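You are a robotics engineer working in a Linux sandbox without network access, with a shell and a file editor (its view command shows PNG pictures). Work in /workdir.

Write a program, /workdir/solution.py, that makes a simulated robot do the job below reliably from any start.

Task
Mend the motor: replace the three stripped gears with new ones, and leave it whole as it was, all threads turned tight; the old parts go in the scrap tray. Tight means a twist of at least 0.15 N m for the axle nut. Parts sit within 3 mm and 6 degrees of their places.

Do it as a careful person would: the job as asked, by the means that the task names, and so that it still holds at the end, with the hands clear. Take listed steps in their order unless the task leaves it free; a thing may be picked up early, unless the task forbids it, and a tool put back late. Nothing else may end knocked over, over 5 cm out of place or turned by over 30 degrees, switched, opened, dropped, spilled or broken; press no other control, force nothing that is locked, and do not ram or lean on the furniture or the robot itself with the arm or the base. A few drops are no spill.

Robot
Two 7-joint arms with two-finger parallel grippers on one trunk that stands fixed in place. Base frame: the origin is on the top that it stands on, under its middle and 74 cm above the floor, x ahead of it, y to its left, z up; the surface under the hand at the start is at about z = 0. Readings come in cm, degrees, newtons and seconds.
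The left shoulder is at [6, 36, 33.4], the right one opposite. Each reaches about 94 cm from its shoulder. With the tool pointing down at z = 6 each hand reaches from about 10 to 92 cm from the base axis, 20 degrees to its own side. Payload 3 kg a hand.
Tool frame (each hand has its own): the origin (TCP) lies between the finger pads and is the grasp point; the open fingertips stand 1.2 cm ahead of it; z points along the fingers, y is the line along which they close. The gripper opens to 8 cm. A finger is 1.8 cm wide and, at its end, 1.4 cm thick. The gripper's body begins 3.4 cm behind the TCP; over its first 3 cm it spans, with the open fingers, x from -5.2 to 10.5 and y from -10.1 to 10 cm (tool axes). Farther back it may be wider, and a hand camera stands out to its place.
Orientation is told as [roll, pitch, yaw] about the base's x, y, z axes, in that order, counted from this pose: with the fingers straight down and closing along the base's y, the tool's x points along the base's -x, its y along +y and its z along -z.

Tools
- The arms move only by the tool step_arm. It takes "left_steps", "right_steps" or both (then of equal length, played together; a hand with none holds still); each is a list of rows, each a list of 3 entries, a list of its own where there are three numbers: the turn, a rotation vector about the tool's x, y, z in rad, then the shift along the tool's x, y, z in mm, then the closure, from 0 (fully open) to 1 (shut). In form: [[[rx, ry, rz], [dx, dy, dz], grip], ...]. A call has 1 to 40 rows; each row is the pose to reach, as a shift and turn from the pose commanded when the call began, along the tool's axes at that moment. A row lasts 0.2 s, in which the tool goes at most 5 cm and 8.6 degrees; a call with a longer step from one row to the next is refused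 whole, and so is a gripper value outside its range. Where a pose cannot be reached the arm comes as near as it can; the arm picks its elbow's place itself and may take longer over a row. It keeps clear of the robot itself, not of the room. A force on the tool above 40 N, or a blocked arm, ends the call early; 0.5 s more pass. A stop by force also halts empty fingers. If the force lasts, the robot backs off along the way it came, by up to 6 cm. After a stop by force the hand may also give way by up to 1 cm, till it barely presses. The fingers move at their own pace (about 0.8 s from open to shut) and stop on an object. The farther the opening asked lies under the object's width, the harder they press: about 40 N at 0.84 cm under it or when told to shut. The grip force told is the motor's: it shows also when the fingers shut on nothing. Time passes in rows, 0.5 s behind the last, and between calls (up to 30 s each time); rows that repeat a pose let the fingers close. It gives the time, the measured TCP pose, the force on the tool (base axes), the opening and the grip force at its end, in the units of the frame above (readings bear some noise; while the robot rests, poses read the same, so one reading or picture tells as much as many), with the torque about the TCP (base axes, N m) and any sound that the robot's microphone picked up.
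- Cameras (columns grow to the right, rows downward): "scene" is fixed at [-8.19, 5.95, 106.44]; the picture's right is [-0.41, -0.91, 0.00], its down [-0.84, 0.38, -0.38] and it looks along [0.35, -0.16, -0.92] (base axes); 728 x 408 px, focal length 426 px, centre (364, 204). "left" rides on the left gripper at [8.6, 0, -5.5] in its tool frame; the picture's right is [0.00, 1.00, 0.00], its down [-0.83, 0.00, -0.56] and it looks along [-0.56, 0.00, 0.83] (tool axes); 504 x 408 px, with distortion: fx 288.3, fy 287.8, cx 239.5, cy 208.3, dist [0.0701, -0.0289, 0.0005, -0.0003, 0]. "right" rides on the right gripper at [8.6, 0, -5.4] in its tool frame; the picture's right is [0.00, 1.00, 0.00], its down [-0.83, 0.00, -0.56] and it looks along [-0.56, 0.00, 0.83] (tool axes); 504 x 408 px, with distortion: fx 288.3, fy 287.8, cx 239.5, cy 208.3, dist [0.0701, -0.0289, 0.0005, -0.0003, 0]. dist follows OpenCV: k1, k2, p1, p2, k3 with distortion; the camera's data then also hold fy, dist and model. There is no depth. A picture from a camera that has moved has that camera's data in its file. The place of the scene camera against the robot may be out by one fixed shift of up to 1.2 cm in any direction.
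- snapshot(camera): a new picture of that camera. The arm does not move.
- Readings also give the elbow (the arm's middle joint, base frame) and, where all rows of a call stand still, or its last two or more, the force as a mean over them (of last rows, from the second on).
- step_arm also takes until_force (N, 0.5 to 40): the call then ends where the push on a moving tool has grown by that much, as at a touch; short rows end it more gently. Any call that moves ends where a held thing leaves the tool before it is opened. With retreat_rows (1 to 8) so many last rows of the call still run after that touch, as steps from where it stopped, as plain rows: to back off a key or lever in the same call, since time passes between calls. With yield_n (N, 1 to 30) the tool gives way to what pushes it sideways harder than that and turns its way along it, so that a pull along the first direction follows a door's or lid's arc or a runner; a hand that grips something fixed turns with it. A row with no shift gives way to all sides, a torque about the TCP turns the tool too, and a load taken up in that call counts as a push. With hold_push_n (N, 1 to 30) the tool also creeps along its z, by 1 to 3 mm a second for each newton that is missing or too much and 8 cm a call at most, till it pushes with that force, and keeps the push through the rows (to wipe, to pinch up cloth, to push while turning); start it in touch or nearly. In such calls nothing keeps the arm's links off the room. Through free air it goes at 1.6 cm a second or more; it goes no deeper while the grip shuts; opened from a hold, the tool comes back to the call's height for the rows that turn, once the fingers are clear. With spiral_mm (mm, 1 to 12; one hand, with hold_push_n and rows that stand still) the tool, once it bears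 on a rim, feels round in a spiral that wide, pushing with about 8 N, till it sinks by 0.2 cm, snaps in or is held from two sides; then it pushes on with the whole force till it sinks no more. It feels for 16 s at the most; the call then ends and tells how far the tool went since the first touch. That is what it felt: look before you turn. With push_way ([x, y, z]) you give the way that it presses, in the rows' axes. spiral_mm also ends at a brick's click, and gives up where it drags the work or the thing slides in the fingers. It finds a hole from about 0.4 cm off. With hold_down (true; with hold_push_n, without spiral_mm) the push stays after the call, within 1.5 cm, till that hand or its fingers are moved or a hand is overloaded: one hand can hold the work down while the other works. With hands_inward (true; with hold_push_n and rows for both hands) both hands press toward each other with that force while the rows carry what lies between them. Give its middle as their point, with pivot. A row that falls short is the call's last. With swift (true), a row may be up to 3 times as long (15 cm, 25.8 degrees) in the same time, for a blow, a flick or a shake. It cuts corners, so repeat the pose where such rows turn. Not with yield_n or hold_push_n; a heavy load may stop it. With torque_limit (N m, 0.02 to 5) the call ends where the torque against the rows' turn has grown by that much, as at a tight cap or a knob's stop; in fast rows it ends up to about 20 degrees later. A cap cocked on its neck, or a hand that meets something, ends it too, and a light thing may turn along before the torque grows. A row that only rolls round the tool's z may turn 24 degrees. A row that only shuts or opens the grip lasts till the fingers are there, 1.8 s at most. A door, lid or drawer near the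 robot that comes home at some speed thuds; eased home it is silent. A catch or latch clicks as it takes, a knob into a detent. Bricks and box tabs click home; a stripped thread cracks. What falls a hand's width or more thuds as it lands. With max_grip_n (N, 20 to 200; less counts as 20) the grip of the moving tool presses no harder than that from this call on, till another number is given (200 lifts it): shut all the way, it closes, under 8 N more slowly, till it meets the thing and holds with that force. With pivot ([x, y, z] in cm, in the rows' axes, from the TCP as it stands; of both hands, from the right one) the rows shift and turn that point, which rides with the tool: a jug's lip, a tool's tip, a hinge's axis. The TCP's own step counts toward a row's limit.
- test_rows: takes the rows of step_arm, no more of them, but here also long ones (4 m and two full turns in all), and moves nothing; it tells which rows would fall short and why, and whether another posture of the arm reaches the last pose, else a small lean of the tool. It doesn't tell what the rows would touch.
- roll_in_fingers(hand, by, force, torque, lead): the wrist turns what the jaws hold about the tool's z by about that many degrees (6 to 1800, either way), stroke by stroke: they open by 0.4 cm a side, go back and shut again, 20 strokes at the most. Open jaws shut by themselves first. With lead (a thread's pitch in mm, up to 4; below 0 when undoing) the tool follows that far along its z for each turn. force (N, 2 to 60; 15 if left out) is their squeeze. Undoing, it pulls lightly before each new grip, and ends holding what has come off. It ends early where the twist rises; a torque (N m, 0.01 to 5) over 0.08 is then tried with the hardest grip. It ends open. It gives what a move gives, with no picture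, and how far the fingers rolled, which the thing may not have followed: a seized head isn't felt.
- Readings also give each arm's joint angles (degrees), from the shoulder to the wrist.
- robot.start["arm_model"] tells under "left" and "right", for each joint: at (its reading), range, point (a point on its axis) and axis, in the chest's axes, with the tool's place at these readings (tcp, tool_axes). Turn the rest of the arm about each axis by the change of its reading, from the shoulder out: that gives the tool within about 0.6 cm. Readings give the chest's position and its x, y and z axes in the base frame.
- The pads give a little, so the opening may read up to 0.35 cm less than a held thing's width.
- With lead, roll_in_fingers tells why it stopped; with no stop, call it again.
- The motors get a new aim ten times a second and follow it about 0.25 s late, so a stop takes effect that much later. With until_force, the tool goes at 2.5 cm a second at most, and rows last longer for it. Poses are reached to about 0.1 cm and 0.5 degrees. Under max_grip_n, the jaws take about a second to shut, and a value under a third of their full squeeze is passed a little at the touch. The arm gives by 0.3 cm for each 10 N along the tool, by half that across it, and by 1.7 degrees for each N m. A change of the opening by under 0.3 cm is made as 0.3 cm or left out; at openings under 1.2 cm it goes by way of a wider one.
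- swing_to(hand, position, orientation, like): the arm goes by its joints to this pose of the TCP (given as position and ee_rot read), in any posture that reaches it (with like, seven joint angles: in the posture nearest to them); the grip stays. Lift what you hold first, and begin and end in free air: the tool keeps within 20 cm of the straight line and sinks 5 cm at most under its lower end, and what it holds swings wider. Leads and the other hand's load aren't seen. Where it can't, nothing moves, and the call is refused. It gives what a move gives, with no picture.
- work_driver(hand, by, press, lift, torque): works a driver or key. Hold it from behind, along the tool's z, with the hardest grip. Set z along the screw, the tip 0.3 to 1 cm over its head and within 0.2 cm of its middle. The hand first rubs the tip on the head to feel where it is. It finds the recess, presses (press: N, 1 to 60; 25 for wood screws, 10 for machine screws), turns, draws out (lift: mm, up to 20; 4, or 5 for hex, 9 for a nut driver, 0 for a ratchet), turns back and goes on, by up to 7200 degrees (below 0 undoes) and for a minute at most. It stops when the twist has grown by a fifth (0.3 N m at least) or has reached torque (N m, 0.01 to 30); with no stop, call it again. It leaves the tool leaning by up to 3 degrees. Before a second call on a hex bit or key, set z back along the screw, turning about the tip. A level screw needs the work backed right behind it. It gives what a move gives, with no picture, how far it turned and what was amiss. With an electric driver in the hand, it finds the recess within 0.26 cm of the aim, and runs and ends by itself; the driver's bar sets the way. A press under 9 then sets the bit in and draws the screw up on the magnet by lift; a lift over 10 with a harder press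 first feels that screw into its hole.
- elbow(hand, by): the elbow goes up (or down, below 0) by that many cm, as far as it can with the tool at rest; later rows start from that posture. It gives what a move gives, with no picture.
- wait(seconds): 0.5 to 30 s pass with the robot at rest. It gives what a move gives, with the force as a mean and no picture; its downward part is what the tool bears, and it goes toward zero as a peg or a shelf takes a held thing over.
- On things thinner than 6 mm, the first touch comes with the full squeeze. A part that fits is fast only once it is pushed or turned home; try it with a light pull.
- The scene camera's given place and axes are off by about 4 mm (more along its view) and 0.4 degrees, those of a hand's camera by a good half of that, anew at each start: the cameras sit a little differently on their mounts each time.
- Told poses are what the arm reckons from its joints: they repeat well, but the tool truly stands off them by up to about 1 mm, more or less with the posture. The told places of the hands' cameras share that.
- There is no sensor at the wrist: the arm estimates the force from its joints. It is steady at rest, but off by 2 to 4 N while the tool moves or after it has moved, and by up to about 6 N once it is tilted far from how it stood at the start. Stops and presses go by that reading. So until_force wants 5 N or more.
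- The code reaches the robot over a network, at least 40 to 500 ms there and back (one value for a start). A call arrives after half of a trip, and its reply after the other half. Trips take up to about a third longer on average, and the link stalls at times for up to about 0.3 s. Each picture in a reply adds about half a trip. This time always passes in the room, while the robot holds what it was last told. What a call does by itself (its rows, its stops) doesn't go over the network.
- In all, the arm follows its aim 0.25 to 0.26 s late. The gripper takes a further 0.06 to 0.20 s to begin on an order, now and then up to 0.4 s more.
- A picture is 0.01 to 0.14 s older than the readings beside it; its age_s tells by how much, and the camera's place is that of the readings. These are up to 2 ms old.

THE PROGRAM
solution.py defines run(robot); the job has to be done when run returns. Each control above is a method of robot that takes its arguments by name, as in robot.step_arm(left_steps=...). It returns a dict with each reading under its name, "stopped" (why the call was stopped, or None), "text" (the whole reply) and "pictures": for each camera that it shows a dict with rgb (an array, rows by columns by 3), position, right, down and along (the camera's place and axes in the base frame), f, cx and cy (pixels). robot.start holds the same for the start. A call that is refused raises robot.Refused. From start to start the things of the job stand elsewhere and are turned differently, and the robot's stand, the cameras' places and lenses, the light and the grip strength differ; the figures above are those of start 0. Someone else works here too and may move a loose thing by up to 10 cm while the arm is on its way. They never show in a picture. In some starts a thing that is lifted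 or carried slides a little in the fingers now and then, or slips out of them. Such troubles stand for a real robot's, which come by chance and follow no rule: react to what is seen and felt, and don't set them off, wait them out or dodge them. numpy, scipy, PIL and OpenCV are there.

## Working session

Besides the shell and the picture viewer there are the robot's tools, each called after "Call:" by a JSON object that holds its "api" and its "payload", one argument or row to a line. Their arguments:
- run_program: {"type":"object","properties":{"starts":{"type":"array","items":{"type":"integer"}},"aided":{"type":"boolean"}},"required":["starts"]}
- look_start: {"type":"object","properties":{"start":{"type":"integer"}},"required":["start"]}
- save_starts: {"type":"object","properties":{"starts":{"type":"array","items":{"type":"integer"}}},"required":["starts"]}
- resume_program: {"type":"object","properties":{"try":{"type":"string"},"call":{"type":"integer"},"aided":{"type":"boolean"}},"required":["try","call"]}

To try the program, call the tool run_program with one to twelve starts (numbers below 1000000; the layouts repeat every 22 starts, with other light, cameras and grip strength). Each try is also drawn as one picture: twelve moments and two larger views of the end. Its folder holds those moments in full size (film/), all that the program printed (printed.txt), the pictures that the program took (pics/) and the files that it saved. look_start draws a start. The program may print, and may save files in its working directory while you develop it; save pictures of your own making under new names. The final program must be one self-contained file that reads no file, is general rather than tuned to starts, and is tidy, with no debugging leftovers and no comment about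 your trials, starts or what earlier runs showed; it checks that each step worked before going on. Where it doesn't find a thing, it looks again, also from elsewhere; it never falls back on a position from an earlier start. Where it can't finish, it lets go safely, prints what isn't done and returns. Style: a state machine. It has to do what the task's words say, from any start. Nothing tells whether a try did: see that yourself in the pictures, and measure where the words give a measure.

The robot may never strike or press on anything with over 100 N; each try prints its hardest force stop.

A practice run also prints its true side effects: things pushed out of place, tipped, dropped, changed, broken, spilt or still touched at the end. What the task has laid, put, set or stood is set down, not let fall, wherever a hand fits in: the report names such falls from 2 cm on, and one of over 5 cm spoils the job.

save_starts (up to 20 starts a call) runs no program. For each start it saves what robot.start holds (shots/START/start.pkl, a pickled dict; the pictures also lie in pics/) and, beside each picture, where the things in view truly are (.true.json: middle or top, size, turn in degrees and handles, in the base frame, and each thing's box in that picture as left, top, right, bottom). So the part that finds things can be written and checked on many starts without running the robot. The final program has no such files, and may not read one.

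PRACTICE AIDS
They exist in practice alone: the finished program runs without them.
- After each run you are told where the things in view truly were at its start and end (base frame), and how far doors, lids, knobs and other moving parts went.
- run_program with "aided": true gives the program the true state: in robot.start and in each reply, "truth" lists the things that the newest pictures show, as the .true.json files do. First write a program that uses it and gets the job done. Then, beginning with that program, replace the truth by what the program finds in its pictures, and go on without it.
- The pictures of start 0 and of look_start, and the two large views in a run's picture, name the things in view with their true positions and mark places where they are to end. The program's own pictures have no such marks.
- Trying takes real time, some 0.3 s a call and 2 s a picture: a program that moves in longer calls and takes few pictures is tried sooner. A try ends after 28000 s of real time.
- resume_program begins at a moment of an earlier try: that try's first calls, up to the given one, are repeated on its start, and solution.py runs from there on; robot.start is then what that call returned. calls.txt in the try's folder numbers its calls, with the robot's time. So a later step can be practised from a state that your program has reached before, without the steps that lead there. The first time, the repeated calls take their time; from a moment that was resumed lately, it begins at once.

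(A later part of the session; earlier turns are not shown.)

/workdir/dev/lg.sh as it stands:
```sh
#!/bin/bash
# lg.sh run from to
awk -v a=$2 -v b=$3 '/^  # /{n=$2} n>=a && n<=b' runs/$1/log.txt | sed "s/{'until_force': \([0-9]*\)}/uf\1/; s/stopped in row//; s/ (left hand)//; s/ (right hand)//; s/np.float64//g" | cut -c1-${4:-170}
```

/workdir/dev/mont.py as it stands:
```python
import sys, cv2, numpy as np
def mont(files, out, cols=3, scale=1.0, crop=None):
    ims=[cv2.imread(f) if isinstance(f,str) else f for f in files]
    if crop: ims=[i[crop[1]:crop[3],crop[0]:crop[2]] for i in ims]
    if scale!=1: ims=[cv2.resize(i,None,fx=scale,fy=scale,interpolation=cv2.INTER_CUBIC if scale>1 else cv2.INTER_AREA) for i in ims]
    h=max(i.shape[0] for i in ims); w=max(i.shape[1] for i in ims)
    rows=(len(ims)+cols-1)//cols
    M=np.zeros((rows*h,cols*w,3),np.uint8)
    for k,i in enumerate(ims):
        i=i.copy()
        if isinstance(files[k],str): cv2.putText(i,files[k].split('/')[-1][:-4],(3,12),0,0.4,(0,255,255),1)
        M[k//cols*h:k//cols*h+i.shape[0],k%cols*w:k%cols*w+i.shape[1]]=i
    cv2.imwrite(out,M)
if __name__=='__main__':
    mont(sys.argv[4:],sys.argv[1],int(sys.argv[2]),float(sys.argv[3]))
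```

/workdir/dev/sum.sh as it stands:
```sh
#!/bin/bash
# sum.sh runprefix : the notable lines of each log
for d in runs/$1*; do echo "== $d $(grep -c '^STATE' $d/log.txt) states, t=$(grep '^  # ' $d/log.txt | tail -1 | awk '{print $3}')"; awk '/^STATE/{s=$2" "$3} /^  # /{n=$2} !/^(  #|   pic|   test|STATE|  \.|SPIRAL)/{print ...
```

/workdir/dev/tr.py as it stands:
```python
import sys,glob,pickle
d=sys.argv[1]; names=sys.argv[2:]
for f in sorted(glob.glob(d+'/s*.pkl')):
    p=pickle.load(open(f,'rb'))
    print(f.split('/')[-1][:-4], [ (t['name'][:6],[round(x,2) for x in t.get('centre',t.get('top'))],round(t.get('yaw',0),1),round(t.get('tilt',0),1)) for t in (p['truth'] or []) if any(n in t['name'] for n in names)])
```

Call:
{"api": "run_program", "payload": {
  "starts": [147,148,149,150],
  "aided": true
}}

```text
start 147: the program ran to its end; ended at 1929 s after 706 calls; force stops 0; side effects: none; picture: runs/026_start147/film.png
truly, at the start (base frame, cm): planet gear middle [23.2, -14.5, 2.9], turned -88.0 degrees; planet gear middle [23.5, -22.0, 2.9], turned -57.0 degrees; planet gear middle [23.7, -29.5, 2.9], turned -26.0 degrees; hub shell middle [15.0, 2.0, 9.0], turned -90.0 degrees; axle nut middle [15.0, 2.0, 14.9], turned -90.0 degrees; mot scrap top [23.5, 27.6, 0.4], turned -98.0 degrees; hub motor leaflet middle [44.0, 3.9, 13.3], turned -87.0 degrees; gear board middle [23.5, -22.0, 1.5], turned -88.0 degrees; white lead middle [45.9, -46.0, 0.3]
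truly, at the end (base frame, cm): planet gear middle [23.2, -14.5, 2.9], turned -88.0 degrees; planet gear middle [23.5, -22.0, 2.9], turned -57.0 degrees; planet gear middle [23.7, -29.5, 2.9], turned -26.0 degrees; retaining plate middle [23.9, 27.0, 1.1], turned -130.0 degrees; hub shell middle [42.1, 36.0, 4.0], turned -60.0 degrees; stripped gear middle [11.6, 2.0, 8.9], turned -180.0 degrees; stripped gear middle [16.7, -0.9, 8.9], turned -60.0 degrees; stripped gear middle [16.7, 4.9, 8.9], turned 60.0 degrees; gear board middle [23.5, -22.0, 1.5], turned -88.0 degrees; hub motor core middle [15.0, 2.0, 8.0], turned -90.0 degrees; blue lead middle [22.6, -47.6, 0.3]; green lead middle [30.3, -47.5, 0.3]; hub motor leaflet middle [44.0, 3.9, 13.3], turned -87.0 degrees; yellow lead middle [38.2, -47.6, 0.3]; white lead middle [45.9, -46.0, 0.3]; blue plug middle [24.5, -57.1, 0.6], turned 0.0 degrees
search: retaining plate not found
search: retaining plate not found
Not done: set_aside retaining plate, scrap stripped gear, scrap stripped gear, scrap stripped gear, fit new gear, fit new gear, fit new gear
real seconds 2876

start 148: the program ran to its end; ended at 842 s after 546 calls; force stops 0; side effects: none; picture: runs/026_start148/film.png
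truly, at the start (base frame, cm): planet gear middle [23.4, -20.8, 2.9], turned -97.0 degrees; planet gear middle [22.4, -28.2, 2.9], turned -66.0 degrees; planet gear middle [21.5, -35.7, 2.9], turned -35.0 degrees; hub shell middle [15.0, -8.0, 9.0], turned -90.0 degrees; axle spacer middle [15.0, -8.0, 13.6], turned -90.0 degrees; axle nut middle [15.0, -8.0, 14.9], turned -90.0 degrees; mot scrap top [21.7, 16.3, 0.4], turned -70.0 degrees; hub motor leaflet middle [45.3, -7.8, 13.3], turned -86.0 degrees; yellow lead middle [38.2, -57.6, 0.3]; green lead middle [30.3, -57.5, 0.3]; white lead middle [45.9, -56.0, 0.3]; yellow plug middle [36.1, -67.1, 0.6], turned 0.0 degrees; white plug middle [43.9, -65.6, 0.6], turned 0.0 degrees; green plug middle [32.3, -67.1, 0.6], turned 0.0 degrees; yellow plug middle [40.1, -67.1, 0.6], turned 0.0 degrees; green plug middle [28.3, -67.1, 0.6], turned 0.0 degrees
truly, at the end (base frame, cm): planet gear middle [23.4, -20.8, 2.9], turned -97.0 degrees; planet gear middle [22.4, -28.2, 2.9], turned -66.0 degrees; planet gear middle [21.5, -35.7, 2.9], turned -35.0 degrees; retaining plate middle [14.1, -8.0, 10.3], turned -90.0 degrees; hub shell middle [31.1, -11.2, 4.0], turned -133.0 degrees; axle spacer middle [55.9, 37.9, 0.7], turned -170.0 degrees; axle nut middle [50.1, 31.8, 0.6], turned 24.0 degrees; stripped gear middle [11.6, -8.0, 8.9], turned 180.0 degrees; stripped gear middle [16.7, -10.9, 8.9], turned -60.0 degrees; stripped gear middle [16.7, -5.1, 8.9], turned 60.0 degrees; mot scrap top [21.7, 16.3, 0.4], turned -70.0 degrees; yellow t-shirt middle [33.1, 44.1, 3.5], its own corners (two of the hem, then the upper outer ends) [[27.1, 41.7, 0.1], [32.2, 46.4, 0.1], [43.9, 43.1, 0.1], [35.5, 40.3, 0.1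]], the middle of its top edge [34.7, 41.9, 7.6], 17% lying open
search: hub shell not found
search: hub shell not found
Not done: set_aside hub shell, set_aside retaining plate, scrap stripped gear, scrap stripped gear, scrap stripped gear, fit new gear, fit n
real seconds 1557

start 149: the program ran to its end; ended at 836 s after 371 calls; force stops 0; side effects: none; picture: runs/026_start149/film.png
truly, at the start (base frame, cm): planet gear middle [22.8, -24.4, 2.9], turned -84.0 degrees; planet gear middle [23.6, -31.8, 2.9], turned -53.0 degrees; planet gear middle [24.4, -39.3, 2.9], turned -22.0 degrees; hub shell middle [15.0, -8.0, 9.0], turned -90.0 degrees; axle nut middle [15.0, -8.0, 14.9], turned -90.0 degrees; mot scrap top [18.6, 15.3, 0.4], turned -96.0 degrees; hub motor leaflet middle [45.2, -6.9, 13.3], turned -87.0 degrees; white lead middle [45.9, -56.0, 0.3]; yellow lead middle [38.2, -57.6, 0.3]; white plug middle [43.9, -65.6, 0.6], turned 0.0 degrees; green lead middle [30.3, -57.5, 0.3]; white plug middle [47.9, -65.6, 0.6], turned 0.0 degrees; yellow plug middle [40.1, -67.1, 0.6], turned 0.0 degrees; yellow plug middle [36.1, -67.1, 0.6], turned 0.0 degrees
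truly, at the end (base frame, cm): planet gear middle [22.8, -24.4, 2.9], turned -84.0 degrees; planet gear middle [23.6, -31.8, 2.9], turned -53.0 degrees; planet gear middle [24.4, -39.3, 2.9], turned -22.0 degrees; hub shell middle [17.0, -4.4, 12.4], turned -66.0 degrees; axle nut middle [26.1, 0.0, 0.6], turned -76.0 degrees; stripped gear middle [11.6, -8.0, 8.9], turned 180.0 degrees; mot scrap top [18.6, 15.3, 0.4], turned -96.0 degrees; yellow t-shirt middle [33.1, 44.1, 3.5], its own corners (two of the hem, then the upper outer ends) [[27.1, 41.7, 0.1], [32.2, 46.4, 0.1], [43.9, 43.1, 0.1], [35.5, 40.3, 0.1]], the middle of its top edge [34.7, 41.9, 7.6], 17% lying open
search: hub shell not found
search: hub shell not found
Not done: set_aside hub shell, set_aside retaining plate, scrap stripped gear, scrap stripped gear, scrap stripped gear, fit new gear, fit n
real seconds 1446

start 150: the program ran to its end; ended at 450 s after 535 calls; force stops 1, the hardest at 40 N; side effects: none; picture: runs/026_start150/film.png
truly, at the start (base frame, cm): planet gear middle [25.7, -24.9, 2.9], turned -90.0 degrees; planet gear middle [25.6, -32.4, 2.9], turned -59.0 degrees; planet gear middle [25.6, -39.9, 2.9], turned -28.0 degrees; hub shell middle [15.0, -8.0, 9.0], turned -90.0 degrees; axle spacer middle [15.0, -8.0, 13.6], turned -90.0 degrees; axle nut middle [15.0, -8.0, 14.9], turned -90.0 degrees; mot scrap top [24.2, 14.8, 0.4], turned -80.0 degrees; hub motor leaflet middle [44.5, -5.8, 13.3], turned -87.0 degrees; green lead middle [30.3, -57.5, 0.3]; yellow lead middle [38.2, -57.6, 0.3]; blue lead middle [22.6, -57.6, 0.3]; white lead middle [45.9, -56.0, 0.3]; green plug middle [32.3, -67.1, 0.6], turned 0.0 degrees; yellow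 plug middle [36.1, -67.1, 0.6], turned 0.0 degrees; green plug middle [28.3, -67.1, 0.6], turned 0.0 degrees; gear board middle [25.6, -32.4, 1.5], turned -90.0 degrees
truly, at the end (base frame, cm): planet gear middle [25.7, -24.9, 2.9], turned -90.0 degrees; planet gear middle [25.6, -32.4, 2.9], turned -59.0 degrees; planet gear middle [25.6, -39.9, 2.9], turned -28.0 degrees; hub shell middle [15.0, -8.0, 9.0], turned -90.0 degrees; axle spacer middle [15.0, -8.0, 13.7], turned -90.0 degrees; axle nut middle [24.8, 3.3, 0.6], turned -61.0 degrees; mot scrap top [24.2, 14.8, 0.4], turned -80.0 degrees; gear board middle [25.6, -32.4, 1.5], turned -90.0 degrees; green lead middle [30.3, -57.5, 0.3]; blue lead middle [22.6, -57.6, 0.3]; yellow lead middle [38.2, -57.6, 0.3]; white lead middle [45.9, -56.0, 0.3]; green plug middle [28.3, -67.1, 0.6], turned 0.0 degrees; green plug middle [32.3, -67.1, 0.6], turned 0.0 degrees; yellow plug middle [36.1, -67.1, 0.6], turned 0.0 degrees; yellow plug middle [40.1, -67.1, 0.6], turned 0.0 degrees
search: axle nut not found
withdraw: a pose is out of reach
Not done: set_aside axle nut, set_aside spacer, set_aside hub shell, set_aside retaining plate, scrap stripped gear, scrap stripped gear, sc
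real seconds 1046
```

```bash
cd /workdir; dev/sum.sh 026 150; for s in 147 148 149 150; do echo $s; grep EXAMINE runs/026_start$s/log.txt | cut -c1-130 | head -24; done
```

```text
== runs/026_start147 62 states, t=1928.5
  [38 set_aside axle] CHAOS drop
  [42 set_aside axle] set_aside: the part has left the fingers
  [46 search axle] FOUND in motor [14.99  1.98 15.36 -0.01 -0.    3.64]
  [77 set_aside spacer] CHAOS drop
  [81 set_aside spacer] set_aside: the part has left the fingers
  [85 search spacer] FOUND in motor [14.97  1.99 13.13 -0.01 -0.   10.13]
  [112 set_aside hub] CHAOS drop
  [116 set_aside hub] set_aside: the part has left the fingers
  [133 search hub] FOUND [38.14 32.8   0.01  0.    0.   37.21]
  [163 set_aside retaining] CHAOS drop
  [167 set_aside retaining] set_aside: the part has left the fingers
  [423 search retaining] search: retaining plate not found
  [703 search retaining] search: retaining plate not found
  [706 withdraw retaining] Not done: set_aside retaining plate, scrap stripped gear, scrap stripped gear, scrap stripped gear, fit new gear, fit new g
  [706 withdraw retaining] real seconds 2876
== runs/026_start148 49 states, t=842.5
  [25 survey axle] survey: the pictures of the motor do not agree
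  [56 lift axle] CHAOS drop
  [58 lift axle] lift: the part has left the fingers
  [62 search axle] FOUND in motor [15.02 -7.96 15.37  0.02  0.01 17.97]
  [91 set_aside spacer] CHAOS drop
  [95 set_aside spacer] set_aside: the part has left the fingers
  [105 search spacer] FOUND [  22.69    4.03    0.      0.      0.   -160.37]
  [114 set_aside spacer] set_aside: no way leads there
  [195 set_aside hub] CHAOS drop
  [199 set_aside hub] set_aside: the part has left the fingers
  [343 search hub] search: hub shell not found
  [544 search hub] search: hub shell not found
  [546 withdraw hub] Not done: set_aside hub shell, set_aside retaining plate, scrap stripped gear, scrap stripped gear, scrap stripped gear, fit new 
  [546 withdraw hub] real seconds 1557
== runs/026_start149 36 states, t=836.0
  [37 set_aside axle] CHAOS drop
  [41 set_aside axle] set_aside: the part has left the fingers
  [51 search axle] FOUND [  26.03   -0.01    0.03    0.      0.   -105.13]
  [96 set_aside hub] CHAOS drop
  [100 set_aside hub] set_aside: the part has left the fingers
  [214 search hub] search: hub shell not found
  [369 search hub] search: hub shell not found
  [371 withdraw hub] Not done: set_aside hub shell, set_aside retaining plate, scrap stripped gear, scrap stripped gear, scrap stripped gear, fit new 
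  [371 withdraw hub] real seconds 1446
== runs/026_start150 18 states, t=449.6
  [38 set_aside axle] CHAOS drop
  [42 set_aside axle] set_aside: the part has left the fingers
  [73 search axle] FOUND [ 27.34 -42.72   0.64  35.14 -40.59  42.79]
  [78 reach_for_loose_part axle] reach_for_loose_part: a pose is out of reach
  [81 search axle] search: axle nut not found
  [309 search axle] search: axle nut not found
  [535 withdraw axle] withdraw: a pose is out of reach
  [535 withdraw axle] Not done: set_aside axle nut, set_aside spacer, set_aside hub shell, set_aside retaining plate, scrap stripped gear, scrap strip
  [535 withdraw axle] real seconds 1046
147
  . EXAMINE [38.13 32.85  4.  ] 0.10700473212138997 [ 38.83  32.68   5.45 172.11   1.54 -87.95]
  . EXAMINE [40.63 32.59  4.  ] 0.6611589610661279 [38.13 32.8   0.01  0.    0.08 17.21]
  . EXAMINE [50.16 34.39  0.7 ] 0.07493325611780738 [  48.54   35.48    1.71 -167.28    9.06 -135.74]
  . EXAMINE [ 24.58 -13.46   2.2 ] 0.2132732635058373 [ 23.19 -14.75   1.66 -18.15  -5.39  86.06]
  . EXAMINE [ 24.58 -27.43   2.2 ] 0.19632340916055938 [ 24.3  -29.25   4.14 179.77  -0.95  -0.18]
  . EXAMINE [ 24.58 -14.53   2.2 ] 0.19961518006684353 [ 23.21 -14.34   1.84  -4.07 -20.    65.39]
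  . EXAMINE [38.64 44.93  0.7 ] 0.0667037393778909 [ 40.17  43.35   1.33   3.19 -18.88  87.93]
  . EXAMINE [ 22.43 -13.46   2.2 ] 0.21297458213059772 [ 22.42 -14.69   2.15  18.89  -3.15  78.95]
  . EXAMINE [15.21 -6.25  0.7 ] 0.1091617559380626 [ 16.68  -4.74  -0.27 160.2   -0.78 145.56]
  . EXAMINE [ 22.43 -26.36   2.2 ] 0.14489297710261453 [ 20.51 -26.42   0.39  -7.42 -19.91   0.73]
  . EXAMINE [ 22.43 -16.68   2.2 ] 0.18861672437713556 [ 24.69 -14.71   3.78 174.49 -19.93 180.16]
  . EXAMINE [ 24.58 -28.51   2.2 ] 0.25196933556152196 [ 24.71 -29.01   2.85 -20.48  -1.9  101.03]
  . EXAMINE [37.95 38.59  0.7 ] 0.15963287785418412 [ 39.89  37.67   1.79 176.09 -22.47 153.44]
  . EXAMINE [39.67 40.27  0.7 ] 0.15619593988325187 [ 41.64  39.86   0.71  -9.14 -24.83 120.06]
  . EXAMINE [36.38 35.14  0.7 ] 0.14453699770154 [  37.42   33.28    2.97  173.86  -20.4  -153.7 ]
  . EXAMINE [41.75 41.59  0.7 ] 0.15340775300459406 [  41.29   40.01    1.32  -14.97   17.23 -138.37]
  . EXAMINE [36.22 36.69  0.7 ] 0.14006545041510277 [  38.11   36.42    1.51   -9.49  -17.19 -173.49]
  . EXAMINE [ 10.61 -15.61   2.2 ] 0.0 [  8.39 -17.94  -0.91  -0.76   0.67   0.44]
  . EXAMINE [ 24.58 -16.68   2.2 ] 0.2656331977480961 [ 23.01 -14.9    1.93  -8.22 -13.06 -11.34]
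  . EXAMINE [ 22.43 -24.21   2.2 ] 0.2052022812436438 [ 21.01 -26.26   2.13 176.55 -21.91   4.44]
  . EXAMINE [ 26.34 -15.38   3.  ] 0.22824666813793365 [ 24.05 -15.11   2.73 -17.83  -4.19  19.57]
  . EXAMINE [ 25.66 -26.36   2.2 ] 0.15898652944097752 [  25.88  -25.96    3.06 -165.45  -15.38  -55.38]
  . EXAMINE [49.09 36.5   0.7 ] 0.10607331341735418 [ 47.7   37.17   2.89 169.11 -23.95  22.18]
  . EXAMINE [ 24.58 -13.46   2.2 ] 0.17933757342002232 [ 23.87 -13.76   2.76   5.37 -20.73  -4.19]
148
  . EXAMINE [22.7   4.08  0.65] 0.757409737196278 [  22.68    4.02   -0.01    0.81   -0.99 -160.37]
  . EXAMINE [31.67 -8.76  4.  ] 0.10975914320001191 [  31.36  -11.58    7.67 -176.8     3.92  -14.93]
  . EXAMINE [ 31.84 -12.47   4.  ] 0.0874516436218118 [ 30.16 -11.69   6.53 169.12  -7.75  77.16]
  . EXAMINE [ 28.5  -14.09   4.  ] 0.06303293916800154 [  30.99  -13.76    6.04  164.77   -1.81 -175.29]
  . EXAMINE [30.54 -9.66  4.  ] 0.1228353375479036 [  31.12  -11.06    8.51  180.63   -0.93 -131.27]
  . EXAMINE [20.57 -7.13  4.  ] 0.12056202875809013 [17.37 -8.52 -1.91  0.3  -1.57  5.29]
  . EXAMINE [ 31.24 -14.17   5.5 ] 0.10951917503115108 [ 31.13 -11.14  13.07 179.58   0.05  -7.52]
  . EXAMINE [28.94 -7.82  4.  ] 0.06864001596578434 [ 28.35 -10.1    5.07 160.58  -2.69  75.73]
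  . EXAMINE [ 32.07 -13.04   4.  ] 0.07243165519379724 [  31.41  -14.17    8.5   165.8    -8.84 -177.44]
  . EXAMINE [31.65 -8.7   4.  ] 0.13883456940481725 [ 31.19 -11.16   8.2  179.63   1.02  -7.62]
  . EXAMINE [ 28.77 -13.77   4.  ] 0.07007212680570865 [ 28.1  -12.22   4.27 158.64  -8.8   80.49]
  . EXAMINE [30.67 -9.61  4.  ] 0.12229952772008779 [ 31.15 -11.25   8.24 179.33  -0.79 158.09]
  . EXAMINE [29.   -7.88  4.  ] 0.05942775246897039 [ 29.71  -9.46   8.23 172.16   3.5   28.91]
149
  . EXAMINE [25.95  0.07  0.6 ] 0.4048547503709688 [  26.04   -0.02    0.03    1.48   -1.51 -105.13]
  . EXAMINE [ 19.95 -17.87   5.5 ] 0.0391680623821912 [ 20.57 -19.65   1.68  18.43  -5.75  13.64]
  . EXAMINE [ 25.2  -33.62   5.5 ] 0.07400008141397788 [ 20.02 -36.71   5.31 153.31 -11.12  76.1 ]
  . EXAMINE [ 37.45 -17.87   5.5 ] 0.13688778139598745 [ 40.31 -20.04  -1.03  17.34  -2.66  49.52]
  . EXAMINE [ 21.7  -30.12   5.5 ] 0.034982720762858466 [  22.88  -29.44   -0.57   21.95  -10.89 -143.12]
  . EXAMINE [ 19.95 -19.62   5.5 ] 0.0297831058186764 [  24.15  -23.28   12.6   163.04   -5.7  -173.9 ]
  . EXAMINE [ 37.45 -21.37   5.5 ] 0.16729448926413407 [ 41.38 -21.39  -1.5   19.74  -6.68  10.77]
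150
  . EXAMINE [24.83  3.19  0.6 ] 0.29172695874896726 [ 24.9    3.17   0.66  41.92 -32.07  39.18]
  . EXAMINE [ 24.58 -27.57   2.1 ] 0.312011912228329 [  25.86  -26.42    1.43 -177.63    1.23  -50.41]
  . EXAMINE [ 27.7  -41.95   2.1 ] 0.46327470895063017 [ 27.34 -42.72   0.64  35.14 -40.59  42.79]
```

```bash
cd /workdir && for x in "147 retaining" "148 shell" "149 shell" "150 nut"; do set -- $x; python dev/tr.py runs/026_start$1 $2 | grep -v "\[\]" | tail -3 | cut -c1-150; done; ls runs/026_start147/*.png | grep -n retaining | head -8; ls runs/026_start148/*.png | grep -n "_hub" | head -8;  ls runs/026_start149/*.png | grep -n "_hub" | head -8; ls runs/026_start150/*.png | head -20 | tail -12; dev/lg.sh 026_start150 60 84 200
```

```text
s158_search_retaining [('retain', [23.9, 27.0, 1.1], -130.0, 0)]
s162_search_retaining [('retain', [23.9, 27.0, 1.1], -130.0, 0)]
s172_search_retaining [('retain', [23.9, 27.0, 1.1], -130.0, 0)]
s100_search_hub [('hub sh', [31.1, -11.2, 4.0], -133.0, 180)]
s101_search_hub [('hub sh', [31.1, -11.2, 4.0], -133.0, 180)]
s102_search_hub [('hub sh', [31.1, -11.2, 4.0], -133.0, 180)]
s080_search_hub [('hub sh', [17.0, -4.4, 12.4], -66.0, 48)]
s081_search_hub [('hub sh', [17.0, -4.4, 12.4], -66.0, 48)]
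s082_search_hub [('hub sh', [17.0, -4.4, 12.4], -66.0, 48)]
s018_search_axle [('axle n', [24.8, 3.3, 0.6], -61.0, 0)]
s019_recover_axle [('axle n', [24.8, 3.3, 0.6], -61.0, 0)]
s020_recover_axle [('axle n', [24.8, 3.3, 0.6], -61.0, 0)]
32:runs/026_start147/s030_inspect_gearing_retaining.png
33:runs/026_start147/s031_carry_retaining.png
34:runs/026_start147/s032_recover_retaining.png
35:runs/026_start147/s033_search_retaining.png
36:runs/026_start147/s034_search_retaining.png
37:runs/026_start147/s035_search_retaining.png
38:runs/026_start147/s036_search_retaining.png
39:runs/026_start147/s037_search_retaining.png
32:runs/026_start148/s030_carry_hub.png
33:runs/026_start148/s031_recover_hub.png
34:runs/026_start148/s032_search_hub.png
35:runs/026_start148/s033_search_hub.png
36:runs/026_start148/s034_search_hub.png
37:runs/026_start148/s035_search_hub.png
38:runs/026_start148/s036_search_hub.png
39:runs/026_start148/s037_search_hub.png
21:runs/026_start149/s019_carry_hub.png
22:runs/026_start149/s020_recover_hub.png
23:runs/026_start149/s021_search_hub.png
24:runs/026_start149/s022_search_hub.png
25:runs/026_start149/s023_search_hub.png
26:runs/026_start149/s024_search_hub.png
27:runs/026_start149/s025_search_hub.png
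28:runs/026_start149/s026_search_hub.png
runs/026_start150/s007_carry_axle.png
runs/026_start150/s008_recover_axle.png
runs/026_start150/s009_search_axle.png
runs/026_start150/s010_search_axle.png
runs/026_start150/s011_search_axle.png
runs/026_start150/s012_search_axle.png
runs/026_start150/s013_search_axle.png
runs/026_start150/s014_search_axle.png
runs/026_start150/s015_search_axle.png
runs/026_start150/s016_search_axle.png
runs/026_start150/s017_search_axle.png
runs/026_start150/s018_search_axle.png
  # 61 288.1 r638   [24.6,-26.65,8.78] [0.0,-0.1,-90.0] [-1.7,0.7,0.4] 8.01 [46.5,41.7,29.5,102.1,-28.3,43.6,0.8]  ['stops so far: 1, the hardest at 40 N']
   pic s014_search_axle (call 62)
  # 64 291.9 r642   [25.47,-27.03,8.73] [-0.1,0.0,-149.9] [0.5,0.6,0.0] 8.01 [37.5,47.4,40.3,99.2,-39.4,48.6,-54.0]  ['stops so far: 1, the hardest at 40 N']
   pic s015_search_axle (call 65)
  . EXAMINE [ 24.58 -27.57   2.1 ] 0.312011912228329 [  25.86  -26.42    1.43 -177.63    1.23  -50.41]
  # 67 299.6 r651   [26.69,-5.39,21.97] [-0.1,-0.2,-63.7] [-1.1,-0.5,0.5] 8.01 [17.9,-6.9,45.8,142.6,7.4,42.3,-5.8]  ['stops so far: 1, the hardest at 40 N']
   pic s016_search_axle (call 68)
  # 70 316.0 r676   [27.34,-40.93,8.61] [0.2,0.0,-59.7] [-1.0,-0.4,0.4] 8.01 [62.8,72.7,28.3,42.3,-29.1,69.8,23.0]  ['stops so far: 1, the hardest at 40 N']
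   pic s017_search_axle (call 71)
  # 73 319.9 r680   [28.19,-41.17,8.71] [-0.1,0.2,-120.1] [-0.8,-0.1,0.3] 8.01 [63.0,77.1,32.6,34.6,-33.2,73.8,-38.6]  ['stops so far: 1, the hardest at 40 N']
   pic s018_search_axle (call 74)
  . EXAMINE [ 27.7  -41.95   2.1 ] 0.46327470895063017 [ 27.34 -42.72   0.64  35.14 -40.59  42.79]
FOUND [ 27.34 -42.72   0.64  35.14 -40.59  42.79]
STATE reach_for_loose_part axle nut
   test: left hand would fall short: row 2 (row 2: the arm would meet the other arm; short by 0.6 cm and 39.0 degrees; another posture of the arm reaches the l
   test: left hand would fall short: row 2 (row 2: the arm would meet the other arm; short by 0.8 cm and 50.0 degrees; another posture of the arm reaches the l
  # 78 325.4 r690   [28.11,-41.17,8.71] [-0.1,1.4,-133.8] [-0.5,-1.1,-1.7] 3.74 [66.5,78.7,26.9,29.3,-28.4,76.0,-53.9]  ['left hand out of reach, approached as far as the arm can: row 4 (row 4: the ar
reach_for_loose_part: a pose is out of reach
STATE recover axle nut
   pic s019_recover_axle (call 79)
  # 80 326.6 r691   [28.1,-41.15,9.43] [-0.2,1.4,-133.8] [-0.7,0.4,-1.4] 3.74 [65.9,77.3,27.1,31.1,-28.5,76.0,-53.5]  ['stops so far: 1, the hardest at 40 N']
  # 81 327.6 r692 elbow {'by': 15} [28.09,-41.15,9.44] [-0.2,1.4,-133.8] [-0.7,0.5,-1.3] 3.74 [65.9,77.3,27.1,31.0,-28.5,76.0,-53.5]  ['left hand out of reach, approached as far as the arm can: row 1'
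STATE search axle nut
   test: left hand would fall short: row 1 (row 1: the arm is stretched; short by 2.1 cm and 0.0 degrees; another posture of the arm reaches the last pose)
   test: left hand would fall short: row 1 (row 1: the arm is stretched; short by 2.1 cm and 0.0 degrees; another posture of the arm reaches the last pose)
   test: left hand would fall short: row 1, 2 (row 1: the arm is stretched; short by 4.9 cm and 0.0 degrees; another posture of the arm reaches the last pose)
   test: left hand would fall short: row 1 (row 1: the arm is stretched; short by 2.1 cm and 0.0 degrees; another posture of the arm reaches the last pose)
   test: left hand would fall short: row 1 (row 1: the arm is stretched; short by 2.1 cm and 0.0 degrees; another posture of the arm reaches the last pose)
   test: left hand would fall short: row 1 (row 1: the arm is stretched; short by 2.1 cm and 0.0 degrees; another posture of the arm reaches the last pose)
   test: left hand would fall short: row 1, 2, 3, 4, 5 (row 1: the arm is stretched; short by 2.1 cm and 0.0 degrees; no clear posture reaches the last pose fr
   test: left hand would fall short: row 1, 2, 3, 4, 5 (row 1: the arm is stretched; short by 2.1 cm and 0.0 degrees; no clear posture reaches the last pose fr
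   test: left hand would fall short: row 1, 2, 3, 4, 5 (row 1: the arm is stretched; short by 2.1 cm and 0.0 degrees; no clear posture reaches the last pose fr
   test: left hand would fall short: row 1 (row 1: the arm is stretched; short by 2.1 cm and 0.0 degrees; another posture of the arm reaches the last pose)
   test: left hand would fall short: row 1 (row 1: the arm is stretched; short by 2.1 cm and 0.0 degrees; another posture of the arm reaches the last pose)
   test: left hand would fall short: row 1 (row 1: the arm is stretched; short by 2.1 cm and 0.0 degrees; another posture of the arm reaches the last pose)
   test: left hand would fall short: row 1 (row 1: the arm is stretched; short by 2.1 cm and 0.0 degrees; another posture of the arm reaches the last pose)
   test: left hand would fall short: row 1 (row 1: the arm is stretched; short by 2.1 cm and 0.0 degrees; another posture of the arm reaches the last pose)
   test: left hand would fall short: row 1 (row 1: the arm is stretched; short by 2.1 cm and 0.0 degrees; another posture of the arm reaches the last pose)
   test: left hand would fall short: row 1 (row 1: the arm is stretched; short by 2.1 cm and 0.0 degrees; another posture of the arm reaches the last pose)
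   test: left hand would fall short: row 1 (row 1: the arm is stretched; short by 2.1 cm and 0.0 degrees; another posture of the arm reaches the last pose)
   test: left hand would fall short: row 1 (row 1: the arm is stretched; short by 2.1 cm and 0.0 degrees; another posture of the arm reaches the last pose)
   test: left hand would fall short: row 1, 2 (row 1: the arm is stretched; short by 10.3 cm and 0.0 degrees; another posture of the arm reaches the last pose)
   test: left hand would fall short: row 1 (row 1: the arm is stretched; short by 10.3 cm and 0.0 degrees; another posture of the arm reaches the last pose)
   test: left hand would fall short: row 1, 2, 3 (row 1: the arm is stretched; short by 10.3 cm and 0.0 degrees; another posture of the arm reaches the last po
   test: left hand would fall short: row 1, 2 (row 1: the arm is stretched; short by 10.3 cm and 0.0 degrees; another posture of the arm reaches the last pose)
   test: left hand would fall short: row 1 (row 1: the arm is stretched; short by 10.3 cm and 0.0 degrees; another posture of the arm reaches the last pose)
   test: left hand would fall short: row 1, 2, 3 (row 1: the arm is stretched; short by 9.3 cm and 0.0 degrees; another posture of the arm reaches the last pos
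   test: left hand would fall short: row 1, 2, 3, 4, 5 (row 1: the arm is stretched; short by 10.3 cm and 0.0 degrees; no clear posture reaches the last pose f
   test: left hand would fall short: row 1, 3, 4, 5 (row 1: the arm is stretched; short by 10.3 cm and 0.0 degrees; no clear posture reaches the last pose from
   test: left hand would fall short: row 1, 2, 3, 4, 5 (row 1: the arm is stretched; short by 10.3 cm and 0.0 degrees; no clear posture reaches the last pose f
   test: left hand would fall short: row 1 (row 1: the arm is stretched; short by 2.1 cm and 0.0 degrees; another posture of the arm reaches the last pose)
   test: left hand would fall short: row 1 (row 1: the arm is stretched; short by 2.1 cm and 0.0 degrees; another posture of the arm reaches the last pose)
   test: left hand would fall short: row 1 (row 1: the arm is stretched; short by 2.1 cm and 0.0 degrees; another posture of the arm reaches the last pose)
   test: left hand would fall short: row 1 (row 1: the arm is stretched; short by 2.1 cm and 0.0 degrees; another posture of the arm reaches the last pose)
   test: left hand would fall short: row 1 (row 1: the arm is stretched; short by 2.1 cm and 0.0 degrees; another posture of the arm reaches the last pose)
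   test: left hand would fall short: row 1 (row 1: the arm is stretched; short by 2.1 cm and 0.0 degrees; another posture of the arm reaches the last pose)
   test: left hand would fall short: row 1 (row 1: the arm is stretched; short by 2.1 cm and 0.0 degrees; another posture of the arm reaches the last pose)
   test: left hand would fall short: row 1 (row 1: the arm is stretched; short by 2.1 cm and 0.0 degrees; another posture of the arm reaches the last pose)
   test: left hand would fall short: row 1 (row 1: the arm is stretched; short by 2.1 cm and 0.0 degrees; another posture of the arm reaches the last pose)
   test: left hand would fall short: row 1 (row 1: the arm is stretched; short by 2.1 cm and 0.0 degrees; another posture of the arm reaches the last pose)
   test: left hand would fall short: row 1 (row 1: the arm is stretched; short by 2.1 cm and 0.0 degrees; another posture of the arm reaches the last pose)
   test: left hand would fall short: row 1 (row 1: the arm is stretched; short by 2.1 cm and 0.0 degrees; another posture of the arm reaches the last pose)
   test: left hand would fall short: row 1 (row 1: the arm is stretched; short by 10.3 cm and 0.0 degrees; another posture of the arm reaches the last pose)
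   test: left hand would fall short: row 1 (row 1: the arm is stretched; short by 10.3 cm and 0.0 degrees; another posture of the arm reaches the last pose)
   test: left hand would fall short: row 1 (row 1: the arm is stretched; short by 10.3 cm and 0.0 degrees; another posture of the arm reaches the last pose)
   test: left hand would fall short: row 1 (row 1: the arm is stretched; short by 17.9 cm and 0.0 degrees; another posture of the arm reaches the last pose)
   test: left hand would fall short: row 1 (row 1: the arm is stretched; short by 17.9 cm and 0.0 degrees; another posture of the arm reaches the last pose)
   test: left hand would fall short: row 1 (row 1: the arm is stretched; short by 17.9 cm and 0.0 degrees; another posture of the arm reaches the last pose)
   test: left hand would fall short: row 1 (row 1: the arm is stretched; short by 10.3 cm and 0.0 degrees; another posture of the arm reaches the last pose)
   test: left hand would fall short: row 1 (row 1: the arm is stretched; short by 10.3 cm and 0.0 degrees; another posture of the arm reaches the last pose)
   test: left hand would fall short: row 1, 2, 3, 4, 5 (row 1: the arm is stretched; short by 10.3 cm and 0.0 degrees; another posture of the arm reaches the l
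   test: left hand would fall short: row 1 (row 1: the arm is stretched; short by 10.3 cm and 0.0 degrees; another posture of the arm reaches the last pose)
   test: left hand would fall short: row 1 (row 1: the arm is stretched; short by 10.3 cm and 0.0 degrees; another posture of the arm reaches the last pose)
   test: left hand would fall short: row 1 (row 1: the arm is stretched; short by 9.3 cm and 0.0 degrees; another posture of the arm reaches the last pose)
   test: left hand would fall short: row 1 (row 1: the arm is stretched; short by 10.3 cm and 0.0 degrees; another posture of the arm reaches the last pose)
   test: left hand would fall short: row 1 (row 1: the arm is stretched; short by 10.3 cm and 0.0 degrees; another posture of the arm reaches the last pose)
   test: left hand would fall short: row 1 (row 1: the arm is stretched; short by 10.3 cm and 0.0 degrees; another posture of the arm reaches the last pose)
   test: left hand would fall short: row 1 (row 1: the arm is stretched; short by 2.1 cm and 0.0 degrees; another posture of the arm reaches the last pose)
   test: left hand would fall short: row 1 (row 1: the arm is stretched; short by 2.1 cm and 0.0 degrees; another posture of the arm reaches the last pose)
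   test: left hand would fall short: row 1 (row 1: the arm is stretched; short by 2.1 cm and 0.0 degrees; another posture of the arm reaches the last pose)
   test: left hand would fall short: row 1 (row 1: the arm is stretched; short by 2.1 cm and 0.0 degrees; another posture of the arm reaches the last pose)
   test: left hand would fall short: row 1 (row 1: the arm is stretched; short by 2.1 cm and 0.0 degrees; another posture of the arm reaches the last pose)
   test: left hand would fall short: row 1 (row 1: the arm is stretched; short by 2.1 cm and 0.0 degrees; another posture of the arm reaches the last pose)
   test: left hand would fall short: row 1 (row 1: the arm is stretched; short by 2.1 cm and 0.0 degrees; another posture of the arm reaches the last pose)
   test: left hand would fall short: row 1 (row 1: the arm is stretched; short by 2.1 cm and 0.0 degrees; another posture of the arm reaches the last pose)
   test: left hand would fall short: row 1 (row 1: the arm is stretched; short by 2.1 cm and 0.0 degrees; another posture of the arm reaches the last pose)
   test: left hand would fall short: row 1 (row 1: the arm is stretched; short by 10.3 cm and 0.0 degrees; another posture of the arm reaches the last pose)
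   test: left hand would fall short: row 1 (row 1: the arm is stretched; short by 10.3 cm and 0.0 degrees; another posture of the arm reaches the last pose)
   test: left hand would fall short: row 1 (row 1: the arm is stretched; short by 13.0 cm and 0.0 degrees; another posture of the arm reaches the last pose)
   test: left hand would fall short: row 1 (row 1: the arm is stretched; short by 10.3 cm and 0.0 degrees; another posture of the arm reaches the last pose)
< truncated lines 139-202 >
...grees; another posture of the arm reaches the last pose)
   test: left hand would fall short: row 1, 2 (row 1: the arm is stretched; short by 10.3 cm and 0.0 degrees; another posture of the arm reaches the last pose)
   test: left hand would fall short: row 1, 2 (row 1: the arm is stretched; short by 17.9 cm and 0.0 degrees; another posture of the arm reaches the last pose)
   test: left hand would fall short: row 1, 2 (row 1: the arm is stretched; short by 17.9 cm and 0.0 degrees; another posture of the arm reaches the last pose)
   test: left hand would fall short: row 1, 2 (row 1: the arm is stretched; short by 17.9 cm and 0.0 degrees; another posture of the arm reaches the last pose)
   test: left hand would fall short: row 1, 2, 3, 4, 5 (row 1: the arm is stretched; short by 13.0 cm and 0.0 degrees; no clear posture reaches the last pose f
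   test: left hand would fall short: row 1, 2, 3, 4, 5 (row 1: the arm is stretched; short by 10.3 cm and 0.0 degrees; no clear posture reaches the last pose f
   test: left hand would fall short: row 1, 2, 3, 4, 5 (row 1: the arm is stretched; short by 13.0 cm and 0.0 degrees; no clear posture reaches the last pose f
   test: left hand would fall short: row 1, 2, 3, 4, 5, 6, 7 (row 1: the arm is stretched; short by 10.3 cm and 0.0 degrees; no clear posture reaches the last 
   test: left hand would fall short: row 1, 2, 5, 6, 7 (row 1: the arm is stretched; short by 10.3 cm and 0.0 degrees; no clear posture reaches the last pose f
   test: left hand would fall short: row 1, 2, 3, 4, 5, 6, 7 (row 1: the arm is stretched; short by 10.3 cm and 0.0 degrees; no clear posture reaches the last 
   test: left hand would fall short: row 1, 2, 3, 4, 5 (row 1: the arm is stretched; short by 17.9 cm and 0.0 degrees; no clear posture reaches the last pose f
   test: left hand would fall short: row 1, 2, 3, 4, 5 (row 1: the arm is stretched; short by 17.9 cm and 0.0 degrees; no clear posture reaches the last pose f
   test: left hand would fall short: row 1, 2, 3, 4, 5 (row 1: the arm is stretched; short by 17.9 cm and 0.0 degrees; no clear posture reaches the last pose f
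   test: left hand would fall short: row 1 (row 1: the arm is stretched; short by 2.1 cm and 0.0 degrees; another posture of the arm reaches the last pose)
   test: left hand would fall short: row 1 (row 1: the arm is stretched; short by 2.1 cm and 0.0 degrees; another posture of the arm reaches the last pose)
   test: left hand would fall short: row 1 (row 1: the arm is stretched; short by 2.1 cm and 0.0 degrees; another posture of the arm reaches the last pose)
   test: left hand would fall short: row 1 (row 1: the arm is stretched; short by 2.1 cm and 0.0 degrees; another posture of the arm reaches the last pose)
   test: left hand would fall short: row 1 (row 1: the arm is stretched; short by 2.1 cm and 0.0 degrees; another posture of the arm reaches the last pose)
   test: left hand would fall short: row 1 (row 1: the arm is stretched; short by 4.9 cm and 0.0 degrees; another posture of the arm reaches the last pose)
   test: left hand would fall short: row 1 (row 1: the arm is stretched; short by 10.3 cm and 0.0 degrees; another posture of the arm reaches the last pose)
   test: left hand would fall short: row 1 (row 1: the arm is stretched; short by 10.3 cm and 0.0 degrees; another posture of the arm reaches the last pose)
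   test: left hand would fall short: row 1 (row 1: the arm is stretched; short by 10.3 cm and 0.0 degrees; another posture of the arm reaches the last pose)
   test: left hand would fall short: row 1 (row 1: the arm is stretched; short by 2.1 cm and 0.0 degrees; another posture of the arm reaches the last pose)
   test: left hand would fall short: row 1 (row 1: the arm is stretched; short by 2.1 cm and 0.0 degrees; another posture of the arm reaches the last pose)
   test: left hand would fall short: row 1 (row 1: the arm is stretched; short by 4.9 cm and 0.0 degrees; another posture of the arm reaches the last pose)
   test: left hand would fall short: row 1 (row 1: the arm is stretched; short by 10.3 cm and 0.0 degrees; another posture of the arm reaches the last pose)
   test: left hand would fall short: row 1 (row 1: the arm is stretched; short by 9.3 cm and 0.0 degrees; another posture of the arm reaches the last pose)
   test: left hand would fall short: row 1 (row 1: the arm is stretched; short by 13.0 cm and 0.0 degrees; another posture of the arm reaches the last pose)
   test: left hand would fall short: row 1, 2 (row 1: the arm is stretched; short by 17.9 cm and 0.0 degrees; another posture of the arm reaches the last pose)
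   test: left hand would fall short: row 1, 2 (row 1: the arm is stretched; short by 17.9 cm and 0.0 degrees; another posture of the arm reaches the last pose)
   test: left hand would fall short: row 1, 2 (row 1: the arm is stretched; short by 21.4 cm and 0.0 degrees; another posture of the arm reaches the last pose)
   test: left hand would fall short: row 1 (row 1: the arm is stretched; short by 10.3 cm and 0.0 degrees; another posture of the arm reaches the last pose)
   test: left hand would fall short: row 1 (row 1: the arm is stretched; short by 9.3 cm and 0.0 degrees; another posture of the arm reaches the last pose)
   test: left hand would fall short: row 1, 2 (row 1: the arm is stretched; short by 10.3 cm and 0.0 degrees; another posture of the arm reaches the last pose)
   test: left hand would fall short: row 1, 2 (row 1: the arm is stretched; short by 10.3 cm and 0.0 degrees; another posture of the arm reaches the last pose)
   test: left hand would fall short: row 1, 2 (row 1: the arm is stretched; short by 10.3 cm and 0.0 degrees; another posture of the arm reaches the last pose)
   test: left hand would fall short: row 1, 2 (row 1: the arm is stretched; short by 10.3 cm and 0.0 degrees; another posture of the arm reaches the last pose)
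   test: left hand would fall short: row 1, 2, 3, 4, 5 (row 1: the arm is stretched; short by 17.9 cm and 0.0 degrees; another posture of the arm reaches the l
   test: left hand would fall short: row 1, 2, 3, 4, 5 (row 1: the arm is stretched; short by 17.9 cm and 0.0 degrees; another posture of the arm reaches the l
   test: left hand would fall short: row 1, 2, 3, 4, 5 (row 1: the arm is stretched; short by 17.9 cm and 0.0 degrees; another posture of the arm reaches the l
   test: left hand would fall short: row 1 (row 1: the arm is stretched; short by 2.1 cm and 0.0 degrees; another posture of the arm reaches the last pose)
   test: left hand would fall short: row 1 (row 1: the arm is stretched; short by 2.1 cm and 0.0 degrees; another posture of the arm reaches the last pose)
   test: left hand would fall short: row 1 (row 1: the arm is stretched; short by 2.1 cm and 0.0 degrees; another posture of the arm reaches the last pose)
   test: left hand would fall short: row 1 (row 1: the arm is stretched; short by 2.1 cm and 0.0 degrees; another posture of the arm reaches the last pose)
   test: left hand would fall short: row 1 (row 1: the arm is stretched; short by 2.1 cm and 0.0 degrees; another posture of the arm reaches the last pose)
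   test: left hand would fall short: row 1 (row 1: the arm is stretched; short by 2.1 cm and 0.0 degrees; another posture of the arm reaches the last pose)
   test: left hand would fall short: row 1 (row 1: the arm is stretched; short by 10.3 cm and 0.0 degrees; another posture of the arm reaches the last pose)
   test: left hand would fall short: row 1 (row 1: the arm is stretched; short by 10.3 cm and 0.0 degrees; another posture of the arm reaches the last pose)
   test: left hand would fall short: row 1 (row 1: the arm is stretched; short by 10.3 cm and 0.0 degrees; another posture of the arm reaches the last pose)
   test: left hand would fall short: row 1 (row 1: the arm is stretched; short by 10.3 cm and 0.0 degrees; another posture of the arm reaches the last pose)
   test: left hand would fall short: row 1 (row 1: the arm is stretched; short by 10.3 cm and 0.0 degrees; another posture of the arm reaches the last pose)
   test: left hand would fall short: row 1 (row 1: the arm is stretched; short by 10.3 cm and 0.0 degrees; another posture of the arm reaches the last pose)
   test: left hand would fall short: row 1, 2 (row 1: the arm is stretched; short by 10.3 cm and 0.0 degrees; another posture of the arm reaches the last pose)
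   test: left hand would fall short: row 1 (row 1: the arm is stretched; short by 10.3 cm and 0.0 degrees; another posture of the arm reaches the last pose)
   test: left hand would fall short: row 1, 2 (row 1: the arm is stretched; short by 10.3 cm and 0.0 degrees; another posture of the arm reaches the last pose)
   test: left hand would fall short: row 1, 2 (row 1: the arm is stretched; short by 17.9 cm and 0.0 degrees; another posture of the arm reaches the last pose)
   test: left hand would fall short: row 1, 2 (row 1: the arm is stretched; short by 17.9 cm and 0.0 degrees; another posture of the arm reaches the last pose)
   test: left hand would fall short: row 1, 2, 3, 4, 5 (row 1: the arm is stretched; short by 17.9 cm and 0.0 degrees; another posture of the arm reaches the l
   test: left hand would fall short: row 1 (row 1: the arm is stretched; short by 10.3 cm and 0.0 degrees; another posture of the arm reaches the last pose)
   test: left hand would fall short: row 1 (row 1: the arm is stretched; short by 10.3 cm and 0.0 degrees; another posture of the arm reaches the last pose)
   test: left hand would fall short: row 1 (row 1: the arm is stretched; short by 10.3 cm and 0.0 degrees; another posture of the arm reaches the last pose)
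   test: left hand would fall short: row 1 (row 1: the arm is stretched; short by 10.3 cm and 0.0 degrees; another posture of the arm reaches the last pose)
   test: left hand would fall short: row 1 (row 1: the arm is stretched; short by 10.3 cm and 0.0 degrees; another posture of the arm reaches the last pose)
   test: left hand would fall short: row 1 (row 1: the arm is stretched; short by 10.3 cm and 0.0 degrees; another posture of the arm reaches the last pose)
   test: left hand would fall short: row 1 (row 1: the arm is stretched; short by 17.9 cm and 0.0 degrees; another posture of the arm reaches the last pose)
   test: left hand would fall short: row 1 (row 1: the arm is stretched; short by 17.9 cm and 0.0 degrees; another posture of the arm reaches the last pose)
   test: left hand would fall short: row 1 (row 1: the arm is stretched; short by 17.9 cm and 0.0 degrees; another posture of the arm reaches the last pose)
   test: left hand would fall short: row 1 (row 1: the arm is stretched; short by 13.0 cm and 0.0 degrees; another posture of the arm reaches the last pose)
   test: left hand would fall short: row 1 (row 1: the arm is stretched; short by 11.8 cm and 0.0 degrees; another posture of the arm reaches the last pose)
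   test: left hand would fall short: row 1 (row 1: the arm is stretched; short by 13.0 cm and 0.0 degrees; another posture of the arm reaches the last pose)
   test: left hand would fall short: row 1, 2 (row 1: the arm is stretched; short by 13.0 cm and 0.0 degrees; another posture of the arm reaches the last pose)
   test: left hand would fall short: row 1, 2 (row 1: the arm is stretched; short by 13.0 cm and 0.0 degrees; another posture of the arm reaches the last pose)
   test: left hand would fall short: row 1, 2 (row 1: the arm is stretched; short by 11.8 cm and 0.0 degrees; another posture of the arm reaches the last pose)
   test: left hand would fall short: row 1, 2 (row 1: the arm is stretched; short by 17.9 cm and 0.0 degrees; another posture of the arm reaches the last pose)
   test: left hand would fall short: row 1, 2 (row 1: the arm is stretched; short by 17.9 cm and 0.0 degrees; another posture of the arm reaches the last pose)
   test: left hand would fall short: row 1, 2 (row 1: the arm is stretched; short by 17.9 cm and 0.0 degrees; another posture of the arm reaches the last pose)
   test: left hand would fall short: row 1 (row 1: the arm is stretched; short by 10.3 cm and 0.0 degrees; another posture of the arm reaches the last pose)
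   test: left hand would fall short: row 1 (row 1: the arm is stretched; short by 10.3 cm and 0.0 degrees; another posture of the arm reaches the last pose)
   test: left hand would fall short: row 1 (row 1: the arm is stretched; short by 10.3 cm and 0.0 degrees; another posture of the arm reaches the last pose)
   test: left hand would fall short: row 1 (row 1: the arm is stretched; short by 10.3 cm and 0.0 degrees; another posture of the arm reaches the last pose)
   test: left hand would fall short: row 1 (row 1: the arm is stretched; short by 9.3 cm and 0.0 degrees; another posture of the arm reaches the last pose)
   test: left hand would fall short: row 1 (row 1: the arm is stretched; short by 10.3 cm and 0.0 degrees; another posture of the arm reaches the last pose)
   test: left hand would fall short: row 1 (row 1: the arm is stretched; short by 17.9 cm and 0.0 degrees; another posture of the arm reaches the last pose)
   test: left hand would fall short: row 1 (row 1: the arm is stretched; short by 17.9 cm and 0.0 degrees; another posture of the arm reaches the last pose)
   test: left hand would fall short: row 1 (row 1: the arm is stretched; short by 17.9 cm and 0.0 degrees; another posture of the arm reaches the last pose)
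   test: left hand would fall short: row 1 (row 1: the arm is stretched; short by 10.8 cm and 0.0 degrees; another posture of the arm reaches the last pose)
   test: left hand would fall short: row 1 (row 1: the arm is stretched; short by 8.1 cm and 0.0 degrees; another posture of the arm reaches the last pose)
   test: left hand would fall short: row 1 (row 1: the arm is stretched; short by 10.8 cm and 0.0 degrees; another posture of the arm reaches the last pose)
   test: left hand would fall short: row 1 (row 1: the arm is stretched; short by 10.8 cm and 0.0 degrees; another posture of the arm reaches the last pose)
   test: left hand would fall short: row 1 (row 1: the arm is stretched; short by 8.1 cm and 0.0 degrees; another posture of the arm reaches the last pose)
   test: left hand would fall short: row 1 (row 1: the arm is stretched; short by 10.8 cm and 0.0 degrees; another posture of the arm reaches the last pose)
   test: left hand would fall short: row 1 (row 1: the arm is stretched; short by 13.0 cm and 0.0 degrees; another posture of the arm reaches the last pose)
   test: left hand would fall short: row 1 (row 1: the arm is stretched; short by 10.3 cm and 0.0 degrees; another posture of the arm reaches the last pose)
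   test: left hand would fall short: row 1 (row 1: the arm is stretched; short by 13.0 cm and 0.0 degrees; another posture of the arm reaches the last pose)
search: axle nut not found
STATE recover axle nut
   pic s020_recover_axle (call 307)
```

```bash
cd /workdir && sed -i "s#runs/\$1/log.txt | sed#runs/\$1/log.txt | grep -v '^   test' | sed#; s#s/np.float64//g#s/np.float64//g; s/\\\\\\\\['stops so far.*//#" dev/lg.sh; cat dev/lg.sh | tail -1; dev/lg.sh 026_start150 52 61 230; python dev/mont.py /tmp/m.png 3 1.0 runs/026_start147/s033*.png runs/026_start148/s032*.png runs/026_start149/s021*.png runs/026_start150/s010*.png runs/026_start150/s011*.png runs/026_start148/s006*.png
```

```text
awk -v a=$2 -v b=$3 '/^  # /{n=$2} n>=a && n<=b' runs/$1/log.txt | grep -v '^   test' | sed "s/{'until_force': \([0-9]*\)}/uf\1/; s/stopped in row//; s/ (left hand)//; s/ (right hand)//; s/np.float64//g; s/\\['stops so far.*//" | cut -c1-${4:-170}
  # 52 263.7 r607   [25.74,3.75,7.13] [0.0,-0.4,-149.8] [0.2,-0.8,-0.2] 8.01 [23.3,9.8,30.3,158.8,-19.7,13.6,-77.4]  
   pic s011_search_axle (call 53)
  . EXAMINE [24.83  3.19  0.6 ] 0.29172695874896726 [ 24.9    3.17   0.66  41.92 -32.07  39.18]
  # 55 272.0 r618   [22.85,-34.57,8.77] [0.3,0.1,-150.1] [-0.9,1.3,-0.9] 8.01 [53.9,53.6,30.2,80.8,-30.5,53.6,-57.9]  
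   pic s012_search_axle (call 56)
  # 58 277.6 r625   [26.11,12.28,22.06] [0.1,0.1,-49.9] [0.0,-0.3,-1.0] 8.01 [29.5,-35.6,23.8,168.2,18.7,46.7,-13.8]  
   pic s013_search_axle (call 59)
  # 61 288.1 r638   [24.6,-26.65,8.78] [0.0,-0.1,-90.0] [-1.7,0.7,0.4] 8.01 [46.5,41.7,29.5,102.1,-28.3,43.6,0.8]  
   pic s014_search_axle (call 62)
```

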